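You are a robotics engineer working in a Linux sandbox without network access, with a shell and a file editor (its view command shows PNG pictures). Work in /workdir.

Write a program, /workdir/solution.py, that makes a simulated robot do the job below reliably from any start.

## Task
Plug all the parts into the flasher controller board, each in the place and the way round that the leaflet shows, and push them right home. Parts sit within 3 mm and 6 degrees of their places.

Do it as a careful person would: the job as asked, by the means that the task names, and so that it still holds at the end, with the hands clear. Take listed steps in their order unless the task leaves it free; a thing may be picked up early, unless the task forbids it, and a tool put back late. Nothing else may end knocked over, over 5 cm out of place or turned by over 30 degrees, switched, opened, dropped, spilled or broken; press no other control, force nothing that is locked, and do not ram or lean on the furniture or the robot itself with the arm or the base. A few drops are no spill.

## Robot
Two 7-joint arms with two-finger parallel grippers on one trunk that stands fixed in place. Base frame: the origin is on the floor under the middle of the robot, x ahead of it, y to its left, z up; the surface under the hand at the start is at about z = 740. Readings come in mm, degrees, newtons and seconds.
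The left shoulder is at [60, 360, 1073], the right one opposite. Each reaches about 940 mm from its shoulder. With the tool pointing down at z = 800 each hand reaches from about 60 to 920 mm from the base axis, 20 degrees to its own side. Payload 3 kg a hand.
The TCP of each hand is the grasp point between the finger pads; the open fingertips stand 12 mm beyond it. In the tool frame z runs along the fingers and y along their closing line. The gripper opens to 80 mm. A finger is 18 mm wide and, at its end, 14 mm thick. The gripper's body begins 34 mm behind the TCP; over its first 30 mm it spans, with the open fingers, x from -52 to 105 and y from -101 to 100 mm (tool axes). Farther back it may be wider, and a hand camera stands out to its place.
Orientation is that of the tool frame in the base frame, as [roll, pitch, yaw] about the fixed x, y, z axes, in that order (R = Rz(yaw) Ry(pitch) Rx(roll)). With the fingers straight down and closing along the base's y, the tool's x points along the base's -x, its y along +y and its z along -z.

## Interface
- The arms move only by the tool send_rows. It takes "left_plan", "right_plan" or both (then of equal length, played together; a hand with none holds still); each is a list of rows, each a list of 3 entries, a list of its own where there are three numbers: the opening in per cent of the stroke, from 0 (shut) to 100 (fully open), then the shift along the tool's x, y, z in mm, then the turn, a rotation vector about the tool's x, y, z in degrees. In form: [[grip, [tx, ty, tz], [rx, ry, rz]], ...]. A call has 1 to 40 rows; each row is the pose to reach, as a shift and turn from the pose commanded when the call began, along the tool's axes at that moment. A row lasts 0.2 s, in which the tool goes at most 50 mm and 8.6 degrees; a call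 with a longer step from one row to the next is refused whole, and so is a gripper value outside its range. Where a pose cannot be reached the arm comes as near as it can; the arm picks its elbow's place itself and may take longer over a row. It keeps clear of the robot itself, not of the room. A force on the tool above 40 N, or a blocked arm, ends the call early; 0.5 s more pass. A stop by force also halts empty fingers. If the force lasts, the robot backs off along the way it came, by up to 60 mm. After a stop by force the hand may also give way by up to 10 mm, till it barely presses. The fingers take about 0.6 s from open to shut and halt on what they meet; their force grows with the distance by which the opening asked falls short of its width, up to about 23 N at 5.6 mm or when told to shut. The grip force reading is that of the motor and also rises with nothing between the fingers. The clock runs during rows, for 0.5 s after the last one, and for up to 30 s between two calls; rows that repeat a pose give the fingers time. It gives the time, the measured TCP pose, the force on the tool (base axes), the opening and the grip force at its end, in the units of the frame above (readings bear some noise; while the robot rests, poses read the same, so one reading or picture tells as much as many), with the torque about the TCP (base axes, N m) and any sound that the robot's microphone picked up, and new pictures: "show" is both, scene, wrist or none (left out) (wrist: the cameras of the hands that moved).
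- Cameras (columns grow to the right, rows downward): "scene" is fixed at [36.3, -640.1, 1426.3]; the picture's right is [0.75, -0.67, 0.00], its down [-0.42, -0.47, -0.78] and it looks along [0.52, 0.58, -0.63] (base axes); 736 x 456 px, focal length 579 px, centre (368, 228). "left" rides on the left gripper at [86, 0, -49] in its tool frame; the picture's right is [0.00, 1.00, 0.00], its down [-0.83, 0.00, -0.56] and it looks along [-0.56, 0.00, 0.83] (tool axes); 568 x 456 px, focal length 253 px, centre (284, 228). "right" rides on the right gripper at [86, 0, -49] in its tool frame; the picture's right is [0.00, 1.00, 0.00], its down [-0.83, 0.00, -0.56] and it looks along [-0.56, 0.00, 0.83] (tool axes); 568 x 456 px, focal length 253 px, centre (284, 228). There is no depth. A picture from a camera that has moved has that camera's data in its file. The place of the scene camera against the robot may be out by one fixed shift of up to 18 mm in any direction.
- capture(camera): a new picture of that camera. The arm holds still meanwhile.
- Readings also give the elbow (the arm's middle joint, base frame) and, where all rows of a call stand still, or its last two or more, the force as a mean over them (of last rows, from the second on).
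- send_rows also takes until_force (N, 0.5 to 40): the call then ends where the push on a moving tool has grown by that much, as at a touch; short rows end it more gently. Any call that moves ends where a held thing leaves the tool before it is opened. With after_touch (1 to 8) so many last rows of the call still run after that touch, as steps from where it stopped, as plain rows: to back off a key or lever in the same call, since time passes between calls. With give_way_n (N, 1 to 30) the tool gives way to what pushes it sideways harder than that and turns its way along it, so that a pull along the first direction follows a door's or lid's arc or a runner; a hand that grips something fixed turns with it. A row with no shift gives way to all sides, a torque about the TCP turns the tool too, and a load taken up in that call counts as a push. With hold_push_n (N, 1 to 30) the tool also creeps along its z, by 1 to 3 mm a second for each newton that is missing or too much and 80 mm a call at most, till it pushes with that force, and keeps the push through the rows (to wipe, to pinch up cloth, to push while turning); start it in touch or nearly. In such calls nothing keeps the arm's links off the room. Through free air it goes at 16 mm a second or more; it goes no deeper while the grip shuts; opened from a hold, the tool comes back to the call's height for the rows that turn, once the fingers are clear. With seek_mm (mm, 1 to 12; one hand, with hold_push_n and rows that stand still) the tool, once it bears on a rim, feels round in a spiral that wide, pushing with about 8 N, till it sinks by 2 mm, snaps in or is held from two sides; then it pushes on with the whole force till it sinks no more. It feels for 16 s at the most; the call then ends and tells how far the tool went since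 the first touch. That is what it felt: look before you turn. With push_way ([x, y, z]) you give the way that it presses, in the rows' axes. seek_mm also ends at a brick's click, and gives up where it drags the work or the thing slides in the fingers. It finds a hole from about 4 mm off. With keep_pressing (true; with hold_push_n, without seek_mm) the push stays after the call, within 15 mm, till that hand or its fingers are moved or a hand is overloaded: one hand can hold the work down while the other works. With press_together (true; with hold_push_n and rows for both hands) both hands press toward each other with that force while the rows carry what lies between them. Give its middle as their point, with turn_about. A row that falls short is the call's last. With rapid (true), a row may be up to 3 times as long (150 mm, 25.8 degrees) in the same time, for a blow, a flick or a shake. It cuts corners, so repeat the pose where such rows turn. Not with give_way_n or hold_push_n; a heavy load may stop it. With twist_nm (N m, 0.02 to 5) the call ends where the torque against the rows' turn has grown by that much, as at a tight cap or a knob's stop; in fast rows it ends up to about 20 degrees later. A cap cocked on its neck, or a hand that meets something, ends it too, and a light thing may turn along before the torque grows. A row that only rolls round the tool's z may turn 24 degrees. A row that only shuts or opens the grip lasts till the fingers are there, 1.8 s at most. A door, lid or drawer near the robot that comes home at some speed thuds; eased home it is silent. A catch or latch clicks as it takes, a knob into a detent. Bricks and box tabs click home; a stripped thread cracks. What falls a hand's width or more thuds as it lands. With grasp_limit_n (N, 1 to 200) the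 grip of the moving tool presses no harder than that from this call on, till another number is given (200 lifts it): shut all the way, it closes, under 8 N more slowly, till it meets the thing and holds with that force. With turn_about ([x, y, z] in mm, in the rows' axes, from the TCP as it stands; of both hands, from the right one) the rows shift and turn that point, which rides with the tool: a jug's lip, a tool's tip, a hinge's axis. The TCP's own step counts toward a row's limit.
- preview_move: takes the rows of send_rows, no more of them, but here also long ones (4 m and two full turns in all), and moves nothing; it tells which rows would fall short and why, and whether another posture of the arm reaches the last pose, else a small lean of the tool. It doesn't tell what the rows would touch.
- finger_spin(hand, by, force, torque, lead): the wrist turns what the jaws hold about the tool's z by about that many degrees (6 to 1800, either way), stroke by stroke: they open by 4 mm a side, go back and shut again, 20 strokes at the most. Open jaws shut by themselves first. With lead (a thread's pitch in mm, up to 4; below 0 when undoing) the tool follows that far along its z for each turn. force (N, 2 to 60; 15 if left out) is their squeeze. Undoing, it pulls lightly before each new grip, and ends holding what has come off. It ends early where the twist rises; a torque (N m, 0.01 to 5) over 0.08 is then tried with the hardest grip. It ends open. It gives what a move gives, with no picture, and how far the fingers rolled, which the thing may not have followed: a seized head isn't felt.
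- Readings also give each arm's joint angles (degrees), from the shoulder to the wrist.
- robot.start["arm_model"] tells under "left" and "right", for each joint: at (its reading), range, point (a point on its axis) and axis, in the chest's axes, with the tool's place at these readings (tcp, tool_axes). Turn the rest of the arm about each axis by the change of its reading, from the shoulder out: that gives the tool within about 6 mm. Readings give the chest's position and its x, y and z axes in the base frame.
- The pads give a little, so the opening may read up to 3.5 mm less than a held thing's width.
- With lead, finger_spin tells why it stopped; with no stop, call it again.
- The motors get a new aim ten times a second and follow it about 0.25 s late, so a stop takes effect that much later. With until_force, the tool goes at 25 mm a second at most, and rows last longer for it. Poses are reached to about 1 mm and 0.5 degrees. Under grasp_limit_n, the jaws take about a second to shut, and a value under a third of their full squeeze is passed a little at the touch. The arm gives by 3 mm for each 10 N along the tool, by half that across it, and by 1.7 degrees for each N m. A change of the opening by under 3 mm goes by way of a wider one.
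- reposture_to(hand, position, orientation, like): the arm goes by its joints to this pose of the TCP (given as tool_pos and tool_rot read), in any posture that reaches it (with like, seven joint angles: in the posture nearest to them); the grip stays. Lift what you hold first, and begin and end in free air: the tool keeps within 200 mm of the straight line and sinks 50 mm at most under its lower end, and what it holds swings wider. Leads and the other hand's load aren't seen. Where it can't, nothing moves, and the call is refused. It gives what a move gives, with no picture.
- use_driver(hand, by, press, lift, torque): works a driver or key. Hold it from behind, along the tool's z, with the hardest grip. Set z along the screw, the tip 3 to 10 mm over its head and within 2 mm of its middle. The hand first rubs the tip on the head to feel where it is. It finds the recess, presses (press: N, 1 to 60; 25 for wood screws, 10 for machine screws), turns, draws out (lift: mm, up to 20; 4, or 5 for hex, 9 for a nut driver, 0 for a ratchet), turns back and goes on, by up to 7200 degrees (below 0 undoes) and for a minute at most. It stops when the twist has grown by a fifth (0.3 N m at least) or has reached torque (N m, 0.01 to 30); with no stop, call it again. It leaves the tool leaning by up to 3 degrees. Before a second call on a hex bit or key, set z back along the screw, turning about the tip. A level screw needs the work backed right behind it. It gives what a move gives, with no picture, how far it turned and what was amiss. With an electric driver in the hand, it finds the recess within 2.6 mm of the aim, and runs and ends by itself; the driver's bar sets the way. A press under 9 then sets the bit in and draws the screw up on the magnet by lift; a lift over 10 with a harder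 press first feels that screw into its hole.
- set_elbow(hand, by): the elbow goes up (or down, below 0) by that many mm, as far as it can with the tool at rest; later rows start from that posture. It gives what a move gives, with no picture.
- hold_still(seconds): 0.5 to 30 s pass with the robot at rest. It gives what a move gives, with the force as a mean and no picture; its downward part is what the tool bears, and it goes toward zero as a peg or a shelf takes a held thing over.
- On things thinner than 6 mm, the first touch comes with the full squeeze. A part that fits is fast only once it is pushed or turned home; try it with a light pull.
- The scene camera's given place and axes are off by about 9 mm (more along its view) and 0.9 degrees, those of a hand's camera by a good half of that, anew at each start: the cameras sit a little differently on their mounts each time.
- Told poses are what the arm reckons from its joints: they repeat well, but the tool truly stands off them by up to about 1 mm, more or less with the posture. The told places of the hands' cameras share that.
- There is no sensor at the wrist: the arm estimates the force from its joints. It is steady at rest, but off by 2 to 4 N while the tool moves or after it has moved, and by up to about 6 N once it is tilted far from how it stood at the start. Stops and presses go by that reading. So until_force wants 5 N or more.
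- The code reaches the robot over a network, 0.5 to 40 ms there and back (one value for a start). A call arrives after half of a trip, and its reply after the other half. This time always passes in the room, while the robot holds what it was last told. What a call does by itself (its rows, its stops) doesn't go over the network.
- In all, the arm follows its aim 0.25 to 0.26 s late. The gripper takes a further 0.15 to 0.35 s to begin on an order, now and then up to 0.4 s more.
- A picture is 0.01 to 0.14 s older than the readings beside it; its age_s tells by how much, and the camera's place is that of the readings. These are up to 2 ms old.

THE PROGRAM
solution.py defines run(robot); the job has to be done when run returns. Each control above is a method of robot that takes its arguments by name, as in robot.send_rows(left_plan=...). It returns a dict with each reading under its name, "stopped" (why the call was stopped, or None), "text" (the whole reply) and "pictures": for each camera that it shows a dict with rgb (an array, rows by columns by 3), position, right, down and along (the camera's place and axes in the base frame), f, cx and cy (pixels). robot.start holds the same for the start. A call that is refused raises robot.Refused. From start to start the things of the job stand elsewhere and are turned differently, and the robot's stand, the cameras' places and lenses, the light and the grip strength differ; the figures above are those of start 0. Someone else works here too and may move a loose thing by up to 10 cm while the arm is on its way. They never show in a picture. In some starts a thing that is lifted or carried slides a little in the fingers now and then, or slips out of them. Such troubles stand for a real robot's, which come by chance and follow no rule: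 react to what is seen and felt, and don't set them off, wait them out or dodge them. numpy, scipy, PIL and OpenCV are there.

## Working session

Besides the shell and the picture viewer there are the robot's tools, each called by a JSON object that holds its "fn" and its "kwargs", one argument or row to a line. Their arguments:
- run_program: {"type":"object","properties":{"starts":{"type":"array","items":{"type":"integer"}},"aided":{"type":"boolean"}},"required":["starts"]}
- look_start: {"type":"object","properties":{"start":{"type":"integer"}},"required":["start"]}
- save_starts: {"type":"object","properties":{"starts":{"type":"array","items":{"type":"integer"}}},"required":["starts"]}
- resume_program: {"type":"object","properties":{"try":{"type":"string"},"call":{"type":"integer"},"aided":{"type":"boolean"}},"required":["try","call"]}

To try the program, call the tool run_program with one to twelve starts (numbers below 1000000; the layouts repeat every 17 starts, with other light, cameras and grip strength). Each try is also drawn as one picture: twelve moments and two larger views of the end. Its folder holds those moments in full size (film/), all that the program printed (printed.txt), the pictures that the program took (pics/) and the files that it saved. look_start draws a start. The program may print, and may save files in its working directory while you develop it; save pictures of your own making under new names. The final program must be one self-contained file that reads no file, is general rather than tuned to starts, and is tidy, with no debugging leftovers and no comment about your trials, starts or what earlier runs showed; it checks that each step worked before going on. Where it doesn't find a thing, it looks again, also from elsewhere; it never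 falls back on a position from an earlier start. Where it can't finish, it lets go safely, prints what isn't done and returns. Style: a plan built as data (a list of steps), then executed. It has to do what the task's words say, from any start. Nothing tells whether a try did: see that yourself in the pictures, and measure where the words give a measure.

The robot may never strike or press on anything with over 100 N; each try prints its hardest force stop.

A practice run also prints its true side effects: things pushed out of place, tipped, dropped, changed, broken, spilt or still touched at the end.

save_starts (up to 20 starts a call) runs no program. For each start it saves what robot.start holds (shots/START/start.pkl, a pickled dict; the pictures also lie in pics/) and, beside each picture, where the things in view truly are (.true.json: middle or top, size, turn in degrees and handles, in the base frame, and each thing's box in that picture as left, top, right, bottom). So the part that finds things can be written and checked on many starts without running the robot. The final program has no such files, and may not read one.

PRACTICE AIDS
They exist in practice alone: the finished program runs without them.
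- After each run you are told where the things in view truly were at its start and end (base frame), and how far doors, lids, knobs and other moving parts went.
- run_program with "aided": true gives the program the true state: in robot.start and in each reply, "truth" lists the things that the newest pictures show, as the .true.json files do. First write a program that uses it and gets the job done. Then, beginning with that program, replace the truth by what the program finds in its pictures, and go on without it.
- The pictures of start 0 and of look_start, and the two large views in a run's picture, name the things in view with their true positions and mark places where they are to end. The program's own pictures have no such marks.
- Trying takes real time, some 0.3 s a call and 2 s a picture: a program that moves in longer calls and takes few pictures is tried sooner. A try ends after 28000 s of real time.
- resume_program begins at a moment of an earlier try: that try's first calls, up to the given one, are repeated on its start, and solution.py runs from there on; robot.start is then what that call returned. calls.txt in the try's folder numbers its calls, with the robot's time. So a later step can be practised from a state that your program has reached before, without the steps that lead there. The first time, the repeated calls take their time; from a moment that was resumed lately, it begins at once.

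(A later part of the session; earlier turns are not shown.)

{"fn": "run_program", "kwargs": {
  "starts": [0]
}}

```text
start 0: the program ran to its end; ended at 141 s after 164 calls; force stops 0; side effects: none; picture: runs/004_start0/film.png
truly, at the start (base frame, mm): relay middle [655.0, 32.0, 758.0], turned -9.0 degrees; red fuse middle [629.0, 158.0, 742.0], turned -106.0 degrees; green terminal plug middle [438.0, 79.0, 751.0], turned 8.0 degrees; relay middle [650.0, 120.0, 758.0], turned -25.0 degrees; yellow fuse middle [409.0, -195.0, 742.0], turned 132.0 degrees; green terminal plug middle [660.0, -4.0, 751.0], turned -106.0 degrees; relay middle [341.0, -45.0, 758.0], turned 172.0 degrees; blue fuse middle [410.0, -74.0, 742.0], turned -133.0 degrees; green terminal plug middle [637.0, -299.0, 751.0], turned 164.0 degrees; orange terminal plug middle [417.0, -383.0, 751.0], turned 106.0 degrees; timer card middle [573.0, -306.0, 769.0], turned -87.0 degrees; buzzer middle [415.0, -147.0, 752.0], turned -47.0 degrees; black knob middle [410.0, 41.0, 749.0], turned -94.0 degrees; parts holder middle [533.0, 132.0, 748.0], turned -90.0 degrees; parts holder middle [531.0, -285.0, 748.0], turned -87.0 degrees; leaflet middle [829.0, -45.0, 873.0], turned -91.0 degrees
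truly, at the end (base frame, mm): relay middle [655.0, 32.0, 758.0], turned -9.0 degrees; red fuse middle [629.0, 158.0, 742.0], turned -106.0 degrees; green terminal plug middle [438.0, 79.0, 751.0], turned 8.0 degrees; relay middle [650.0, 120.0, 758.0], turned -25.0 degrees; yellow fuse middle [409.0, -195.0, 742.0], turned 132.0 degrees; green terminal plug middle [660.0, -4.0, 751.0], turned -106.0 degrees; relay middle [341.0, -45.0, 758.0], turned 172.0 degrees; blue fuse middle [410.0, -74.0, 742.0], turned -133.0 degrees; green terminal plug middle [637.0, -299.0, 751.0], turned 164.0 degrees; orange terminal plug middle [417.0, -383.0, 751.0], turned 106.0 degrees; timer card middle [573.0, -306.0, 769.0], turned -87.0 degrees; buzzer middle [415.0, -147.0, 752.0], turned -47.0 degrees; black knob middle [410.0, 41.0, 749.0], turned -94.0 degrees; parts holder middle [531.0, -285.0, 748.0], turned -87.0 degrees; parts holder middle [533.0, 132.0, 748.0], turned -90.0 degrees; leaflet middle [829.0, -45.0, 873.0], turned -91.0 degrees
F [-1.9, 1.0, 1.5] w 79.6 q [42.0, 34.8, -16.6, 111.6, -162.0, -33.1, -198.4]
right t 117.5 err [-104.8  140.1   -3.6] [  3.3  -1.3 -51.1] F [-0.5, 0.5, 1.1] w 79.6 q [36.2, 34.7, -13.6, 111.2, -163.7, -32.6, -207.4]
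right t 118.3 err [-104.4  108.3   -9.6] [ 30.8 -14.7 -48.8] F [-1.7, -1.0, 1.6] w 79.6 q [36.4, 34.9, -13.8, 111.1, -164.2, -32.7, -207.6]
right t 119.0 err [-89.1 151.8  -4.2] [   3.9    1.1 -139.8] F [-1.6, -1.4, 1.2] w 79.6 q [36.1, 34.8, -13.6, 111.2, -164.4, -32.7, -208.1]
right t 119.8 err [-59.5 153.   -9.1] [  40.2   14.4 -134.9] F [-1.8, -0.8, 0.7] w 79.6 q [36.3, 34.8, -13.6, 111.1, -164.4, -32.7, -208.0]
right t 120.6 err [-59.4 152.9 -89.1] [   3.9    1.1 -139.8] F [-1.6, -0.9, 0.8] w 79.6 q [36.3, 34.8, -13.6, 111.1, -164.4, -32.7, -208.0]
right t 121.3 err [  16.1   43.4 -180.6] [ 1.1 -3.5 38.2] F [-2.7, -0.7, -0.1] w 79.6 q [36.5, 33.0, -14.3, 112.6, -164.2, -32.6, -206.6]
right grip 20.0 0.2 None
right t 124.0 err [ -32.9  -35.5 -108.3] [ 1.1 -3.5 36.6] F [-1.3, -0.9, -0.5] w 20.0 q [37.1, 32.9, -14.9, 112.4, -163.9, -33.0, -205.1]
left t 127.5 err [-0.3  0.2  0.1] [-0.3 -0.1 -0.1] F [0.2, 0.2, -0.9] w 80.0 q [54.0, -9.7, -31.8, 138.5, 62.3, 47.4, -112.1]
left t 129.1 err [ 0.1 -0.1 -1.1] [0.5 0.1 0.2] F [0.4, -1.8, -0.6] w 80.0 q [59.3, 7.5, -25.1, 129.9, 80.8, 42.0, -118.6]
left t 130.9 err [ 0.6  0.9 -0.5] [-0.   0.2 -0. ] F [0.8, -0.8, -1.4] w 80.0 q [52.0, -13.7, -36.2, 140.6, 55.9, 50.5, -111.7]
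right t 131.7 err [ -32.7  -33.8 -102.6] [  4.   -2.4 -49.8] F [-1.2, -0.3, -1.3] w 20.0 q [36.7, 31.7, -14.0, 113.0, -164.9, -32.5, -207.7]
left t 132.8 err [ 0.8 -0.4 -0.4] [-0.3  0.  -0.2] F [0.7, -0.1, 0.7] w 80.0 q [55.3, -9.5, -33.1, 138.3, 62.1, 47.4, -112.0]
left t 134.4 err [-0.4  0.4 -0.1] [ 0.1 -0.3  0.3] F [0.4, -1.0, -0.9] w 80.0 q [60.6, 7.3, -26.4, 130.2, 81.5, 42.1, -119.4]
left t 136.2 err [ 0.7 -0.2 -0.3] [-0.   0.2 -0. ] F [0.1, -0.7, -1.0] w 80.0 q [52.2, -13.6, -36.2, 140.5, 55.9, 50.4, -111.6]
right t 136.9 err [ -32.6  -34.  -102.8] [   5.7    1.4 -139.8] F [-1.6, -0.8, 0.5] w 20.0 q [36.7, 31.7, -14.0, 113.0, -164.9, -32.5, -207.7]
left t 138.1 err [-0.2 -0.2  1. ] [-0.   0.3 -0.1] F [0.2, -1.0, -0.4] w 80.0 q [55.4, -9.8, -33.0, 138.3, 61.4, 47.3, -111.0]
left t 139.6 err [ 1.2  0.3 -0.8] [ 0.1 -0.3 -0.2] F [0.8, -0.8, -0.6] w 80.0 q [60.5, 7.7, -26.5, 129.8, 81.3, 42.7, -119.6]
left t 141.4 err [-1.3 -0.4  0. ] [-0.1  0.1  0. ] F [1.6, -2.3, -1.2] w 80.0 q [52.4, -14.1, -36.3, 140.9, 55.8, 50.1, -111.5]
```

```bash
cd /workdir; cut -c1-150 runs/004_start0/printed.txt | sed 's/F \[[^]]*\]//; s/right//' | sed -n '8,70p'
```

```text
 t 14.0 err [-0.2 -0.4 -0.7] [0.2 0.  0.2]  w 79.6 q [16.1, 36.0, 10.3, 89.0, 8.3, 86.4, 23.2]
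 t 15.5 err [-0.   0.2  0.8] [ 0.   0.1 -0.2]  w 79.6 q [21.0, 19.1, 9.6, 121.5, 2.6, 48.4, 28.6]
 t 17.1 err [-0.4 -0.5  0.5] [-0.2  0.1 -0.2]  w 79.6 q [12.7, 41.8, 7.6, 96.3, 6.0, 74.6, 16.7]
 t 18.3 err [ 0.1  0.  -0.6] [-0.2 -0.1  0.3]  w 79.6 q [17.1, 46.3, 9.6, 88.7, 7.0, 76.6, 21.9]
 t 19.6 err [ 0.1 -0.1  0.1] [-0.1 -0.1  0.2]  w 79.6 q [21.6, 52.1, 11.1, 78.5, 7.8, 79.8, 27.3]
 t 21.4 err [0.2 0.5 0.3] [ 0.3  0.1 -0.4]  w 79.6 q [31.6, 29.5, 4.8, 116.8, -3.8, 33.8, 39.3]
 t 22.6 err [ 0.6 -0.4 -0.1] [-0.1 -0.3  0.2]  w 79.6 q [26.7, 24.7, 3.8, 125.4, -3.7, 29.8, 33.1]
 t 23.8 err [-0.5  0.1  0.2] [ 0.1 -0.  -0.2]  w 79.6 q [20.7, 20.8, 3.2, 132.1, -2.2, 27.1, 25.9]
 t 25.9 err [ 0.   0.5 -0.2] [-0.2  0.2 -0. ]  w 79.6 q [22.5, 21.1, 4.9, 122.6, 18.4, 42.7, 57.9]
 t 27.9 err [-0.1 -0.5 -0.3] [ 0.1 -0.2 -0.1]  w 79.6 q [11.5, 16.6, 9.3, 130.8, 53.9, 39.4, 55.6]
 t 29.7 err [ 0.5 -0.4  0.5] [ 0.  -0.1  0.1]  w 79.6 q [33.3, 19.2, -8.9, 134.3, 6.4, 26.7, 99.1]
 t 31.3 err [-0.6  0.7 -0.8] [-0.3  0.2  0.1]  w 79.6 q [42.5, 27.1, -6.5, 120.4, 5.3, 33.1, 112.1]
 t 35.4 err [ 0.4 -0.5  0.7] [0.1 0.1 0.1]  w 79.6 q [20.6, 30.5, 13.4, 105.9, -11.7, 64.7, -4.9]
 t 37.6 err [-0.6  0.1 -0.9] [ 0.5 -0.1 -0.2]  w 79.6 q [28.7, 32.8, 15.5, 102.1, -33.1, 74.6, -28.9]
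 t 39.4 err [ 0.6 -0.3  0.2] [-0.4 -0.   0.1]  w 79.6 q [13.7, 30.2, 22.9, 118.2, -20.3, 35.6, -39.5]
 t 40.8 err [0.  0.1 0.1] [0.1 0.2 0.2]  w 79.6 q [1.5, 22.1, 23.2, 131.9, -17.5, 29.0, -51.6]
 t 42.9 err [-0.6  0.5 -0.1] [-0.2 -0.2 -0.1]  w 79.6 q [11.5, 21.4, 23.1, 127.4, -41.0, 36.8, -67.7]
 t 45.1 err [ 0.2 -0.4 -0.5] [ 0.5 -0.  -0.1]  w 79.6 q [-7.9, 19.6, 29.9, 138.9, -42.2, 18.9, -120.6]
 t 46.7 err [-0.5  0.1 -0.5] [-0.4  0.1  0.1]  w 79.6 q [5.4, 27.9, 30.6, 125.3, -43.5, 28.6, -109.9]
 t 50.1 err [0.6 0.1 0.2] [-0.   0.1 -0. ]  w 79.6 q [16.4, 18.1, 20.7, 115.7, -25.2, 62.3, -38.4]
 t 53.2 err [ 0.  -0.7  0.2] [-0.2 -0.2  0.1]  w 79.6 q [16.1, 20.3, 13.1, 111.0, 5.2, 66.9, 26.3]
 t 55.8 err [-1.2  0.5 -2.1] [ 0.5  0.1 -0. ]  w 79.6 q [-0.9, -9.1, -3.0, 164.0, 0.2, 25.2, -4.0]
 t 57.1 err [0.2 0.1 0.2] [-0.2  0.  -0. ]  w 79.6 q [-1.2, 14.1, -1.7, 159.0, 1.9, 6.9, -4.8]
 t 58.9 err [-0.1 -0.1  0.4] [-0.1 -0.1 -0.1]  w 79.6 q [0.6, 23.6, -3.2, 133.2, -0.1, 53.1, -2.5]
 t 62.3 err [-0.1 -0.3  0.4] [-0.1  0.1 -0. ]  w 79.6 q [-15.6, 13.3, 9.2, 161.0, -20.2, 6.3, -76.6]
 t 63.9 err [ 0.4 -0.2 -0.1] [ 0.1 -0.2 -0.1]  w 79.6 q [27.1, 14.5, -16.6, 153.1, -55.5, 31.1, -26.5]
 t 67.2 err [ 0.   0.4 -0.3] [ 0.2  0.3 -0. ]  w 79.6 q [-30.2, 13.4, 17.4, 162.1, -35.0, 6.7, -158.5]
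 t 70.3 err [-0.3  0.4  0.3] [-0.1 -0.2 -0.2]  w 79.6 q [-100.4, 40.8, 64.8, 164.3, -151.7, 30.2, -77.1]
 t 71.7 err [ -0.1  -0.2 -39. ] [ -0.2 -14.2   0.2]  w 79.6 q [-92.2, 10.9, 66.6, 163.8, -105.0, 3.9, -102.6]
 t 77.9 err [ -7.9 -26.6  -8.6] [  3.5  -0.2 -26. ]  w 79.6 q [33.9, 17.4, -18.5, 129.6, -164.5, -33.0, -150.7]
 t 79.4 err [1.4 0.1 0.4] [ 0.2 -0.4  0. ]  w 79.6 q [41.4, 32.8, -23.1, 122.3, -154.1, -29.1, -181.3]
 t 80.3 err [-25.6  -0.7  -4.5] [ -0.  -26.9  -0. ]  w 79.6 q [32.9, 34.1, -13.2, 118.1, -164.0, -32.5, -172.1]
 t 82.1 err [11.7 -8.8  0. ] [ -1.3   2.  -51.8]  w 79.6 q [34.6, 33.2, -13.1, 119.5, -164.9, -31.1, -207.9]
 t 82.9 err [ 10.5 -37.   -5. ] [ 25.6 -12.1 -50.3]  w 79.6 q [37.3, 33.7, -15.1, 119.1, -164.9, -31.6, -207.5]
 t 83.7 err [ 10.7 -35.4 -83.8] [ -2.2   1.9 -51.1]  w 79.6 q [36.9, 33.7, -14.7, 118.9, -164.6, -32.1, -207.9]
 t 85.6 err [-0.6  0.1 -0.4] [ 0.  -0.2  0.1]  w 79.6 q [47.9, 36.4, -24.4, 116.5, -153.1, -32.4, -175.3]
 t 86.4 err [-29.6  -0.5  -6.2] [  0.2 -28.8   0.1]  w 79.6 q [38.9, 35.8, -13.2, 114.3, -164.3, -32.6, -165.5]
 t 89.0 err [ 0.1 -0.   0.4] [ 0.2  0.1 -0.1]  w 79.6 q [52.2, 36.4, -31.6, 120.3, -144.5, -32.8, -125.0]
 t 90.4 err [-8.4 12.6 -2.9] [-12.   -7.2  -0.3]  w 79.6 q [5.6, 36.1, 11.4, 116.6, -163.6, -32.8, -118.9]
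 t 91.4 err [  5.4 -37.4   0.8] [   1.3   17.9 -112.6]  w 79.6 q [6.4, 36.0, 11.5, 116.6, -164.9, -32.3, -123.8]
 t 92.1 err [-10.4 -62.4  -5.3] [   3.5  -17.5 -111.6]  w 79.6 q [6.9, 36.3, 11.2, 116.3, -164.9, -32.7, -125.1]
 t 92.9 err [-10.9 -60.8 -82.6] [   1.7   16.9 -107.4]  w 79.6 q [7.9, 35.7, 10.6, 116.6, -164.9, -32.6, -128.2]
 t 94.6 err [0.2 0.2 0.3] [-0.1 -0.  -0.5]  w 79.6 q [66.4, 34.8, -26.8, 119.2, -151.5, -32.4, -90.3]
 t 96.4 err [ 0.2 -0.4 -1.3] [-0.   0.1  0.2]  w 79.6 q [8.4, 33.4, 9.7, 132.0, -122.7, -29.7, -147.6]
 t 99.3 err [0.1 0.3 0.7] [ 0.2 -0.  -0.1]  w 79.6 q [56.9, 34.9, -13.9, 114.1, -164.9, -32.5, -147.4]
 t 100.1 err [-30.    0.2  -4.2] [  0.2 -30.   -0.2]  w 79.6 q [56.9, 34.9, -13.9, 114.2, -164.9, -32.5, -147.3]
 t 102.7 err [ 3.9 -4.7 -0.5] [  0.1   0.5 -27.8]  w 79.6 q [58.1, 35.1, -13.3, 113.9, -164.9, -32.7, -207.8]
 t 103.5 err [  3.2 -33.7  -6.5] [ 29.3  -7.3 -27.3]  w 79.6 q [59.2, 35.4, -14.1, 113.9, -164.9, -32.6, -207.3]
 t 104.2 err [18.2 11.3 -1.4] [-1.000e-01 -1.000e-01 -1.179e+02]  w 79.6 q [59.2, 35.3, -14.0, 113.9, -164.9, -32.6, -207.3]
 t 105.0 err [47.1 11.8 -6.5] [  30.5   18.6 -114.2]  w 79.6 q [59.3, 35.3, -14.0, 113.9, -164.9, -32.6, -207.7]
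 t 105.8 err [ 47.2  11.8 -86.5] [-1.000e-01 -1.000e-01 -1.174e+02]  w 79.6 q [59.3, 35.3, -14.0, 113.9, -164.9, -32.6, -207.
 t 106.7 err [-73.9 -67.7   0.7] [ 0.2 -0.7 55.4]  w 79.6 q [60.2, 36.4, -15.7, 112.3, -162.7, -32.8, -202.5]
 t 107.5 err [-103.2  -67.6   -4.3] [ 14.8 -28.2  53.3]  w 79.6 q [59.8, 36.6, -15.6, 112.2, -162.3, -32.8, -202.3]
 t 108.3 err [-57.1 -73.7  -1.5] [  1.1  -0.5 -13.8]  w 79.6 q [59.4, 37.7, -15.0, 110.2, -162.6, -33.1, -203.3]
 t 109.1 err [ -67.4 -102.2   -7.3] [ 28.  -13.9 -13. ]  w 79.6 q [59.2, 37.8, -14.8, 110.2, -162.7, -33.0, -203.8]
 t 109.8 err [-66.  -99.3 -85.2] [  1.6  -0.7 -12.8]  w 79.6 q [59.2, 37.5, -14.7, 110.0, -162.8, -32.9, -204.0]
 t 110.6 err [-88.7 -89.8  -3.3] [ 1.  -2.  53.4]  w 79.6 q [59.9, 38.4, -15.7, 108.7, -161.7, -33.1, -201.0]
 t 111.3 err [-118.1  -89.1   -8.2] [ 14.9 -29.9  51.5]  w 79.6 q [60.0, 38.5, -15.8, 108.5, -161.6, -33.2, -200.6]
 t 112.1 err [ -75.5 -100.2   -4.4] [  2.2  -1.3 -16.6]  w 79.6 q [59.7, 38.9, -15.6, 107.9, -161.6, -33.0, -201.1]
 t 112.9 err [ -85.3 -127.8   -9.8] [ 28.8 -15.6 -16.1]  w 79.6 q [59.7, 39.0, -15.5, 107.7, -161.6, -33.0, -201.0]
 t 113.7 err [ -84.3 -125.   -88.9] [  2.7  -1.6 -16.1]  w 79.6 q [59.7, 38.9, -15.4, 107.5, -161.7, -32.8, -201.3]
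 t 114.8 err [-153.7  225.3  -67.4] [ 1.3 -2.8 40.4]  w 79.6 q [48.4, 34.3, -15.0, 111.8, -163.4, -32.9, -198.1]
 t 115.8 err [-135.2  178.4   -2.5] [ 1.  -2.8 32.4]  w 79.6 q [42.3, 34.8, -16.5, 111.5, -162.0, -33.1, -198.4]
```

```bash
cd /workdir; cat > dev/show.py <<'E'
import sys, pickle, cv2, numpy as np
# show.py run out cols scale idx[:x0,y0,x1,y1]...   (pictures turned upright)
L=pickle.load(open(f'runs/{sys.argv[1]}/log.pkl','rb'))
out,cols,sc=sys.argv[2],int(sys.argv[3]),float(sys.argv[4])
ims=[]
for a in sys.argv[5:]:
    crop=None
    if ':' in a: a,c=a.split(':'); crop=list(map(int,c.split(',')))
    e=L[int(a)]; im=e['pic']['rgb'][...,::-1]
    if crop: im=im[crop[1]:crop[3],crop[0]:crop[2]]
    if e['cam']!='scene': im=im[::-1,::-1]
    im=cv2.resize(im,None,fx=sc,fy=sc,interpolation=cv2.INTER_CUBIC if sc>1 else cv2.INTER_AREA)
    cv2.putText(im,f"{a} {e['tag']}",(4,14),0,0.5,(0,255,255),1); ims.append(im)
H=max(i.shape[0] for i in ims);W=max(i.shape[1] for i in ims)
ims=[cv2.copyMakeBorder(i,0,H-i.shape[0],0,W-i.shape[1],0) for i in ims]
while len(ims)%cols: ims.append(ims[0]*0)
cv2.imwrite(out,np.vstack([np.hstack(ims[i:i+cols]) for i in range(0,len(ims),cols)]))
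E
python3 -c "
import pickle
L=pickle.load(open('runs/004_start0/log.pkl','rb'))
print([(i,e['tag']) for i,e in enumerate(L)][25:])
"; python3 dev/show.py 004_start0 tmp/a.png 4 2.2 $(for i in 27 29 31 33 37 38 39 41; do echo $i:184,200,384,420; done);  python3 dev/show.py 004_start0 tmp/b.png 3 1 69 70 2
```

```text
[(25, 'board'), (26, 'board'), (27, 'orange'), (28, 'orange'), (29, 'orange'), (30, 'orange'), (31, 'orange'), (32, 'orange'), (33, 'yellow'), (34, 'yellow'), (35, 'yellow'), (36, 'yellow'), (37, 'buzzer'), (38, 'buzzer'), (39, 'buzzer'), (40, 'buzzer'), (41, 'buzzer'), (42, 'buzzer'), (43, 'relay'), (44, 'relay'), (45, 'relay'), (46, 'relay'), (47, 'relay'), (48, 'relay'), (49, 'relay'), (50, 'relay'), (51, 'knob'), (52, 'knob'), (53, 'knob'), (54, 'knob'), (55, 'green'), (56, 'green'), (57, 'green'), (58, 'green'), (59, 'timer'), (60, 'timer'), (61, 'timer'), (62, 'timer'), (63, 'timer'), (64, 'timer'), (65, 'hand'), (66, 'hand'), (67, ''), (68, 'hand'), (69, 'hand'), (70, ''), (71, 'hand'), (72, 'hand'), (73, '')]
```

View /workdir/tmp/a.png

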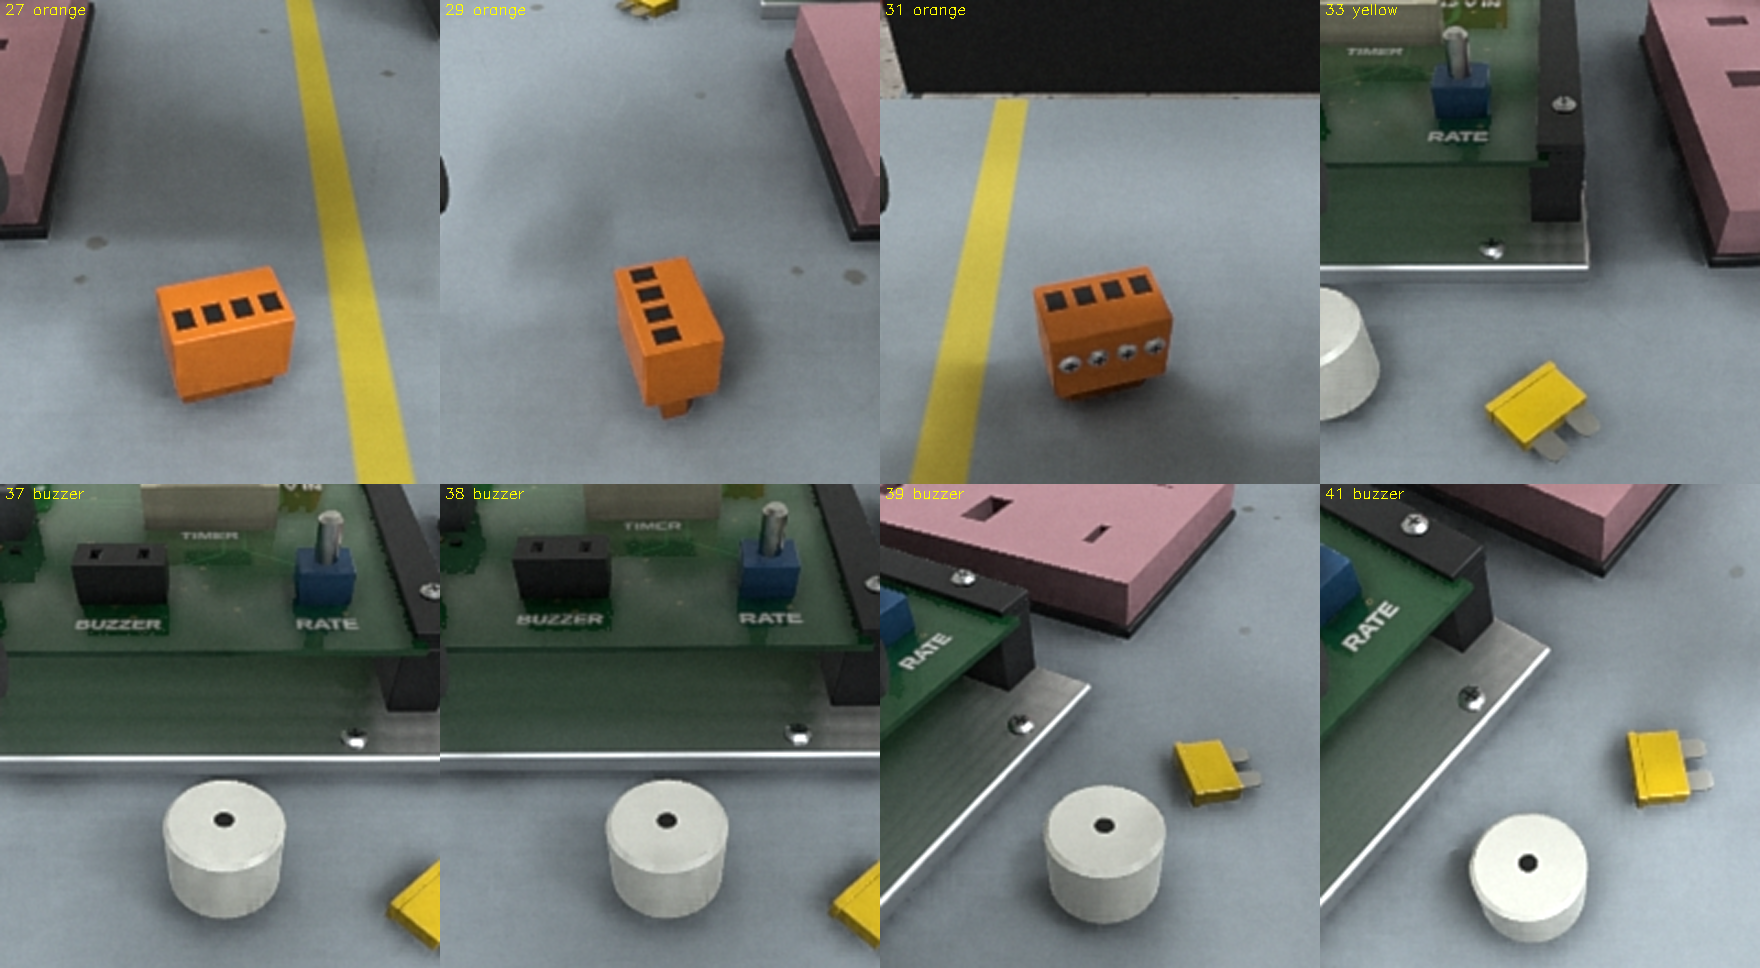

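View /workdir/tmp/b.png

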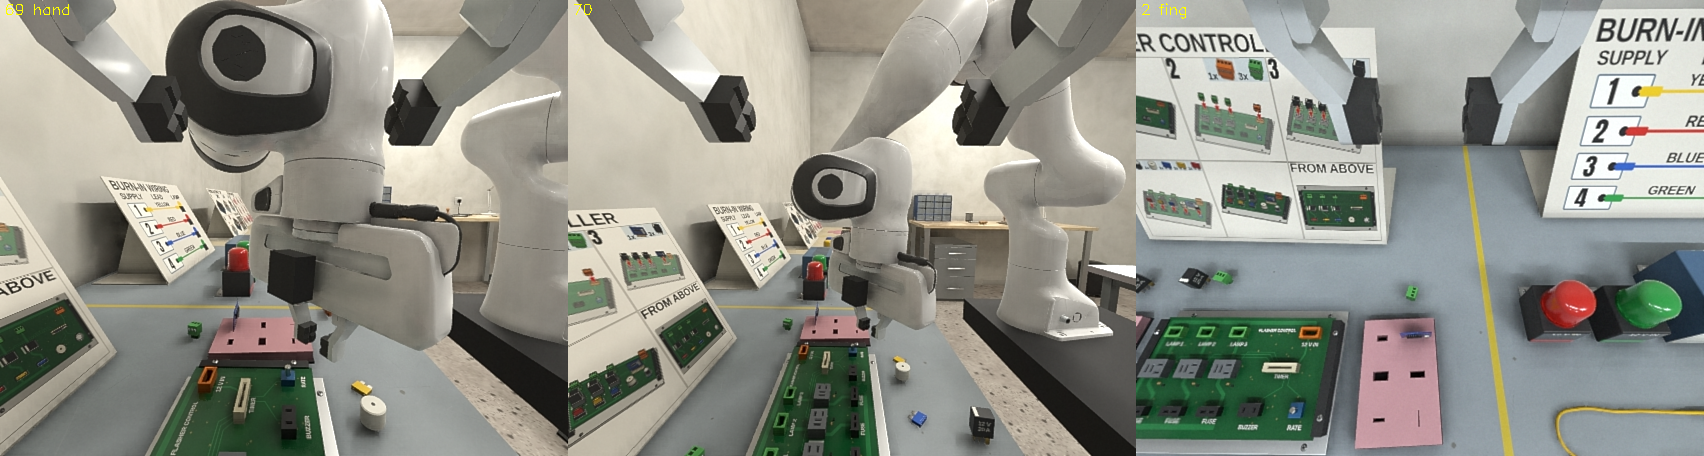

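```bash
cd /workdir; cat > dev/ba.py <<'E'
import pickle, sys, cv2, numpy as np, itertools
from scipy.optimize import least_squares
from scipy.sparse import lil_matrix
from scipy.spatial.transform import Rotation as Rot
def camR(p):
    R=np.array([p['right'],p['down'],p['along']]).T
    U,_,V=np.linalg.svd(R); return U@V
if __name__=='__main__':
    run,hand=sys.argv[1],sys.argv[2]
    L=pickle.load(open(f'runs/{run}/log.pkl','rb'))
    idx=[i for i,e in enumerate(L) if e['tag']=='board' and e['cam']==hand]
    for i in idx[:6]:
        e=L[i]; s=e['state']; Rt=Rot.from_euler('xyz',s[hand+'_tool_rot'],degrees=True).as_matrix()
        print(Rt.T@(e['pic']['position']-s[hand+'_tool_pos']), Rot.from_matrix(Rt.T@camR(e['pic'])).as_rotvec(degrees=True))
    # track PCB-plane features by warping to an orthophoto
    Z0=float(sys.argv[3]) if len(sys.argv)>3 else 762
    cx,cy=map(float,sys.argv[4:6]) if len(sys.argv)>4 else (530,-75)
    S=3.0; W,H=900,540
    G=np.array([[0,-1/S,cx+H/2/S],[-1/S,0,cy+W/2/S],[0,0,Z0]])
    sift=cv2.SIFT_create(contrastThreshold=0.02); F=[]
    for i in idx:
        p=L[i]['pic']; K=np.array([[p['f'],0,p['cx']-.5],[0,p['f'],p['cy']-.5],[0,0,1]])
        Hm=K@camR(p).T@(G-np.outer(p['position'],[0,0,1]))
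        o=cv2.warpPerspective(p['rgb'],Hm,(W,H),flags=cv2.INTER_CUBIC|cv2.WARP_INVERSE_MAP)
        m=np.full((456,568),255,np.uint8); m[305:,:200]=0; m[305:,368:]=0
        m=cv2.erode(cv2.warpPerspective(m,Hm,(W,H),flags=cv2.WARP_INVERSE_MAP),np.ones((9,9)))
        k,d=sift.detectAndCompute(o[...,0],m); xy=np.array([a.pt for a in k])-0.25
        F.append((xy,d,cv2.perspectiveTransform(xy[None],Hm)[0]))
    obs=[]
    for a,b in itertools.combinations(range(len(idx)),2):
        ms=cv2.BFMatcher().knnMatch(F[a][1],F[b][1],k=4); g=[]
        for m in ms:
            for c in m:
                if c.distance<220 and np.linalg.norm(F[a][0][c.queryIdx]-F[b][0][c.trainIdx])<60: g.append((c.queryIdx,c.trainIdx)); break
        if len(g)<15: continue
        g=np.array(g); Hh,inl=cv2.findHomography(F[a][0][g[:,0]],F[b][0][g[:,1]],cv2.RANSAC,1.2)
        if Hh is None or inl.sum()<14: continue
        g=g[inl[:,0]>0]; obs.append((a,b,F[a][2][g[:,0]],F[b][2][g[:,1]]))
    print(len(obs),sum(len(o[2]) for o in obs))
    n=len(idx); R0=[camR(L[i]['pic']) for i in idx]; P0=[L[i]['pic']['position'] for i in idx]
    def cams(x):
        dR=Rot.from_rotvec(x[3:6]/57.3).as_matrix(); out=[]
        for j in range(n):
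            e=x[9+6*j:15+6*j]
            out.append((Rot.from_rotvec(e[3:]/57.3).as_matrix()@R0[j]@dR,P0[j]+R0[j]@x[:3]+e[:3]))
        return out
    def res(x,free):
        C=cams(x); f=252.8+x[7]; r=[]
        def pl(j,uv):
            d=(uv-[283.5,227.5])/f; d=d*(1+x[8]*0.01*(d**2).sum(1,keepdims=True))
            d=np.c_[d,np.ones(len(d))]@C[j][0].T
            return (C[j][1]+d*((Z0+x[6]-C[j][1][2])/d[:,2:]))[:,:2]
        for a,b,ua,ub in obs: r.append(((pl(a,ua)-pl(b,ub))/0.3).ravel())
        r.append((x[9:].reshape(-1,6)/[.3,.3,.3,.06,.06,.06]).ravel()); r.append(x[7:9]*(0.001 if free else 1000))
        return np.concatenate(r)
    for free in (1,0):
        s=least_squares(res,np.zeros(9+6*n),args=(free,),loss='soft_l1',max_nfev=40)
        print('mount',s.x[:6].round(2),'z',Z0+s.x[6],'df,k',s.x[7:9].round(3),'med res mm',np.median(abs(s.fun))*.3)
    print(s.x[9:].reshape(-1,6).round(2))
    pickle.dump(dict(mount=s.x[:6],z=Z0+s.x[6],cams=dict(zip(idx,cams(s.x)))),open(f'runs/{run}/cal_{hand}.pkl','wb'))
E
time python3 dev/ba.py 004_start0 right
```

```text
[ 86.38002045   0.90245355 -48.84524178] [-26.88761375 -26.89579148  87.12643696]
[ 86.37406332   1.23330509 -49.21554778] [-26.82359264 -26.91539847  87.05784246]
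[ 86.36296963   0.79842347 -48.89028529] [-26.79550371 -26.94838392  86.9972348 ]
[ 86.43457566   0.88188326 -49.39004366] [-26.7998391  -26.9072771   87.06997604]
[ 86.23988588   1.09194168 -48.91707009] [-26.8174703  -26.87512906  87.09402396]
[ 86.29236479   0.95394815 -48.84514061] [-26.77777247 -26.87966003  87.00606372]
207 18022
mount [-4.6000e-01  1.0600e+00  1.0422e+02  1.1000e-01  5.8000e-01 -6.0000e-02] z 759.6175572587548 df,k [ 0.339 -0.025] med res mm 0.026908283346180898
mount [-5.7000e-01  6.5000e-01  1.0648e+02  1.2000e-01  5.8000e-01 -7.0000e-02] z 760.3823690331143 df,k [ 0. -0.] med res mm 0.02526992832320829
[[ 5.300e-01 -1.000e-01 -6.023e+01  2.000e-02  0.000e+00  8.000e-02]
 [ 1.200e+01 -7.700e-01 -3.214e+01 -2.000e-02  0.000e+00 -3.000e-02]
 [ 4.700e-01  4.742e+01  1.317e+01  4.000e-02  4.000e-02  0.000e+00]
 [-1.800e-01  4.000e-02  1.373e+01 -3.000e-02  4.000e-02 -2.000e-02]
 [-1.300e-01 -4.764e+01  1.370e+01  1.000e-02  2.000e-02  0.000e+00]
 [-8.450e+00 -4.844e+01  7.260e+00  3.000e-02 -0.000e+00 -2.000e-02]
 [-8.970e+00 -3.500e-01  7.410e+00  9.000e-02  1.000e-02 -3.000e-02]
 [-8.240e+00  4.664e+01  7.100e+00  5.000e-02  2.000e-02 -3.000e-02]
 [ 4.000e+00 -4.140e+00 -1.949e+01 -2.000e-02  2.000e-02 -3.000e-02]
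 [ 8.300e-01 -4.800e-01 -3.396e+01  3.000e-02  1.000e-02 -2.000e-02]
 [-6.900e-01  5.405e+01  4.140e+00  1.000e-02  3.000e-02 -2.000e-02]
 [ 1.200e-01 -3.482e+01  4.950e+00 -2.000e-02  0.000e+00  1.000e-02]
 [ 2.210e+00  2.120e+00 -2.036e+01  2.000e-02  0.000e+00  2.000e-02]
 [ 2.500e-01 -1.440e+00 -3.299e+01  4.000e-02  1.000e-02  5.000e-02]
 [-3.300e-01 -4.829e+01  4.520e+00 -3.000e-02 -1.000e-02 -4.000e-02]
 [ 2.800e-01  3.228e+01  4.340e+00  7.000e-02 -1.000e-02 -4.000e-02]
 [-1.360e+00  1.400e-01 -1.336e+01 -0.000e+00 -0.000e+00  3.000e-02]
 [ 2.610e+00  3.904e+01 -1.200e-01  2.000e-02  0.000e+00  3.000e-02]
 [ 3.440e+00 -4.163e+01 -2.500e-01 -1.000e-02  5.000e-02  4.000e-02]
 [-1.700e-01  1.415e+01 -6.555e+01 -2.000e-02  3.000e-02  4.000e-02]
 [ 1.506e+01  4.800e-01 -6.595e+01 -3.000e-02 -6.000e-02  1.000e-02]]
real	1m21.960s
user	1m38.967s
sys	0m2.027s
```

```bash
cd /workdir; python3 - <<'E'
s=open('dev/ba.py').read()
s=s.replace("for a,b,ua,ub in obs: r.append(((pl(a,ua)-pl(b,ub))/0.3).ravel())","""def pr(j,xy):
            c=(np.c_[xy,np.full(len(xy),Z0+x[6])]-C[j][1])@C[j][0]; d=c[:,:2]/c[:,2:]
            return d*(1-x[8]*0.01*(d**2).sum(1,keepdims=True))*f+[283.5,227.5]
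        for a,b,ua,ub in obs: r.append(((pr(b,pl(a,ua))-ub)/0.6).ravel())""")
s=s.replace("g=g[inl[:,0]>0];","g=g[inl[:,0]>0]; g=g[np.random.permutation(len(g))[:30]];").replace("np.median(abs(s.fun))*.3","np.median(abs(s.fun))*.6").replace("import pickle,","import numpy; numpy.set_printoptions(suppress=True,linewidth=150)\nimport pickle,").replace("max_nfev=40","max_nfev=15")
s=s.replace("r.append((x[9:].reshape(-1,6)/[.3,.3,.3,.06,.06,.06]).ravel())","r+=[(x[9:].reshape(-1,6)/[.6,.6,.6,.12,.12,.12]).ravel()]*4")
open('dev/ba.py','w').write(s)
E
time python3 dev/ba.py 004_start0 right | tail -n +7
```

```text
207 5993
mount [-0.19  0.65 -1.03  0.12  0.57 -0.01] z 766.8711789766694 df,k [ 0.02  -0.009] med res mm 0.13621301517191853
mount [-0.13 -0.71  0.7   0.01  0.52  0.07] z 763.7335323688602 df,k [0.058 0.029] med res mm 0.18479173131539375
[[ 0.05  0.05  0.07  0.12 -0.16  0.09]
 [-0.05  0.01  0.01  0.02  0.07 -0.03]
 [ 0.21 -0.02 -0.36 -0.11 -0.25 -0.08]
 [ 0.21  0.05 -0.53  0.09 -0.26 -0.02]
 [ 0.22  0.12 -0.06  0.19 -0.28  0.07]
 [-0.14  0.14 -0.11  0.09  0.09  0.01]
 [-0.01 -0.24 -0.22 -0.03  0.11 -0.09]
 [-0.29 -0.35 -0.03 -0.05  0.18 -0.07]
 [ 0.01 -0.11 -0.16 -0.02  0.06 -0.05]
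 [ 0.04 -0.13 -0.14 -0.21 -0.07 -0.06]
 [-0.06  0.34  0.13  0.3   0.05 -0.03]
 [-0.09  0.41 -0.07  0.2   0.05  0.02]
 [ 0.    0.08 -0.11  0.1   0.05  0.03]
 [-0.05  0.11 -0.03  0.27  0.11  0.05]
 [ 0.05 -0.04 -0.15 -0.16 -0.05 -0.06]
 [-0.07 -0.47  0.08 -0.28  0.05 -0.02]
 [-0.03  0.02 -0.18 -0.04 -0.01  0.01]
 [-0.06 -0.13  0.01 -0.04  0.05  0.07]
 [ 0.07  0.13 -0.06  0.16 -0.03  0.01]
 [ 0.   -0.    0.14  0.05 -0.    0.03]
 [-0.02  0.04  0.05  0.08  0.02  0.03]]
real	0m36.979s
user	0m44.820s
sys	0m0.595s
```

```bash
cd /workdir; sed -i 's/for free in (1,0):/for free in (1,):/; s/max_nfev=15/max_nfev=30,x_scale="jac"/; s/r.append(x\[7:9\]\*(0.001 if free else 1000))/r.append(x[7:9]*30)/' dev/ba.py; python3 dev/ba.py 004_start0 right 766 | tail -n +7 | head -12
cat > dev/ortho.py <<'E'
import pickle, sys, cv2, numpy as np
L=pickle.load(open('runs/004_start0/log.pkl','rb')); C=pickle.load(open('runs/004_start0/cal_right.pkl','rb'))
K=np.array([[252.8,0,283.5],[0,252.8,227.5],[0,0,1]])
def ortho(ids,O,U,V,W,H,S,mode='median'):
    # pixel (c,r) -> O+U*c/S+V*r/S
    G=np.array([np.array(U)/S,np.array(V)/S,O]).T; out=[]
    for i in ids:
        R,P=C['cams'][i]; Hm=K@R.T@(G-np.outer(P,[0,0,1]))
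        o=cv2.warpPerspective(L[i]['pic']['rgb'],Hm,(W,H),flags=cv2.INTER_CUBIC|cv2.WARP_INVERSE_MAP).astype(np.float32)
        m=np.full((456,568),255,np.uint8); m[305:,:200]=0; m[305:,368:]=0
        m=cv2.warpPerspective(m,Hm,(W,H),flags=cv2.WARP_INVERSE_MAP)
        o[m<255]=np.nan; out.append(o)
    return np.nan_to_num(np.nanmedian(out,0)).astype(np.uint8)
if __name__=='__main__':
    o=ortho([8,9,10,11,12,13,16,17,20,21,23,24],[630,85,C['z']],[0,-1,0],[-1,0,0],1600,1000,5)
    cv2.imwrite('tmp/a.png',o[...,::-1])
E
python3 dev/ortho.py 2>/dev/null
```

```text
209 6086
mount [-0.22  0.61 -0.9   0.12  0.57 -0.03] z 766.7915156467476 df,k [-0.001  0.012] med res mm 0.13342181474547488
[[-0.16  0.27  0.    0.03 -0.02  0.09]
 [ 0.06  0.01 -0.09 -0.02 -0.   -0.03]
 [ 0.05 -0.08 -0.15  0.09  0.02 -0.  ]
 [ 0.02  0.2  -0.01  0.02  0.07 -0.02]
 [-0.12  0.1   0.28  0.    0.01 -0.  ]
 [ 0.16 -0.11  0.    0.01 -0.01 -0.04]
 [ 0.34 -0.58  0.11  0.07  0.02 -0.04]
 [ 0.12 -0.24  0.01  0.06  0.03 -0.04]
 [-0.01 -0.19 -0.12 -0.03  0.06 -0.02]
 [ 0.12 -0.16 -0.21  0.03  0.01 -0.02]
```

View /workdir/tmp/a.png

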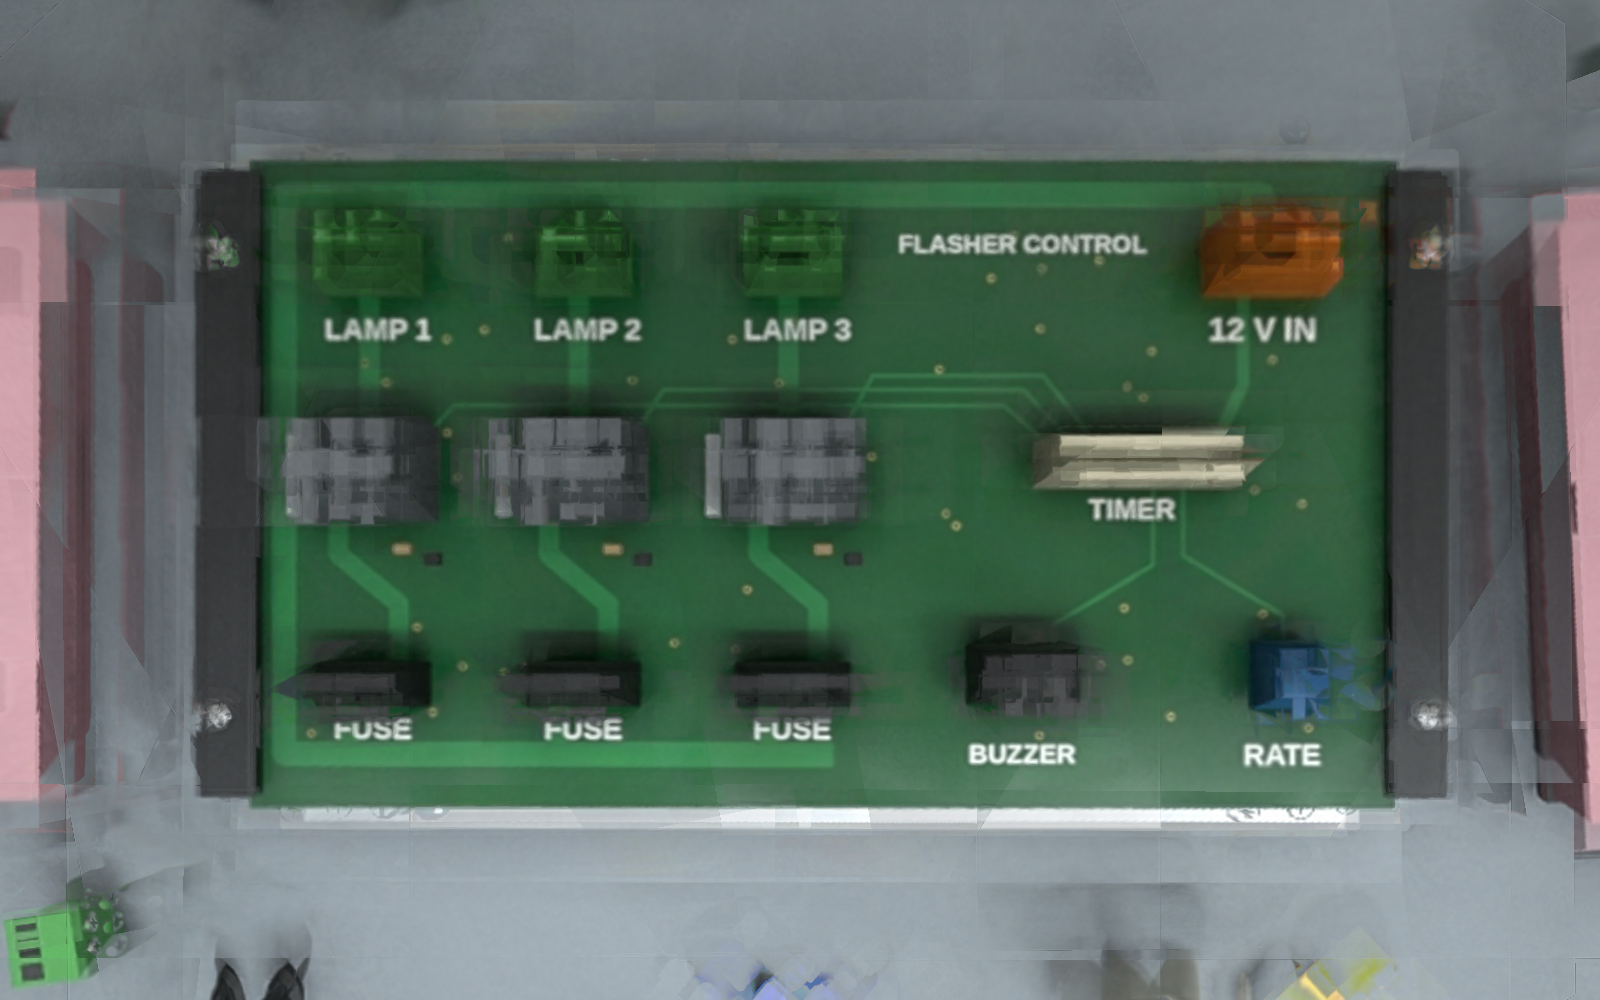

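```bash
cd /workdir; cat > dev/sweep.py <<'E'
from ortho import *
import warnings; warnings.simplefilter('ignore')
ids=[8,9,10,11,12,13,14,16,17,18,20,21,22,23,24]
def stack(ids,O,W,H,S):
    return [ortho([i],O,[0,-1,0],[-1,0,0],W,H,S) for i in ids]
CX,CY=533.4,-79.6
# u to the right (-y), v to the back (+x)
socks={'green':(-49,45,10,5),'orange':(85,45,13,5),'relay':(-49,3,13,9),'timer':(65,3,20,4),'fuse':(-49,-40,11,4),'buzz':(40,-40,11,6),'pot':(92,-40,6,6),'shaft':(92,-40,3,3)}
tiles=[]
for n,(u,v,a,b) in socks.items():
    sc=[]; zs=np.arange(771,795,0.5) if n!='shaft' else np.arange(782,798,0.5)
    for z in zs:
        st=stack(ids,[CX+v+b,CY-u+a,z],6*a,6*b,3); st=[s.astype(float).mean(2) for s in st if s.min()>0 or (s.sum(2)==0).mean()<0.01]
        st=np.array([(s-s.mean())/s.std() for s in st]); sc.append(st.mean(0).std())
    z=zs[np.argmax(sc)]; print(n,z,np.round(sorted(zip(sc,zs))[-4:],2).tolist())
    S=10; o=ortho(ids,[CX+v+13,CY-u+23,z],[0,-1,0],[-1,0,0],460,260,S)
    o=(255*(o/255.)**0.6).astype(np.uint8)
    for k in range(-20,21,5): cv2.line(o,(230+k*S,0),(230+k*S,8),(255,255,0)); 
    for k in range(-10,11,5): cv2.line(o,(0,130+k*S),(8,130+k*S),(255,255,0))
    cv2.putText(o,f'{n} {u} {v} {z}',(10,250),0,.5,(255,255,0)); tiles.append(o)
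tiles.append(o*0)
cv2.imwrite('tmp/a.png',np.vstack([np.hstack(tiles[i:i+3]) for i in (0,3,6)])[...,::-1])
E
PYTHONPATH=dev python3 dev/sweep.py
```

```text
Traceback (most recent call last):
  File "/workdir/dev/sweep.py", line 1, in <module>
    from ortho import *
  File "/workdir/dev/ortho.py", line 1, in <module>
    import pickle, sys, cv2, numpy as np
ModuleNotFoundError: No module named 'cv2'
```

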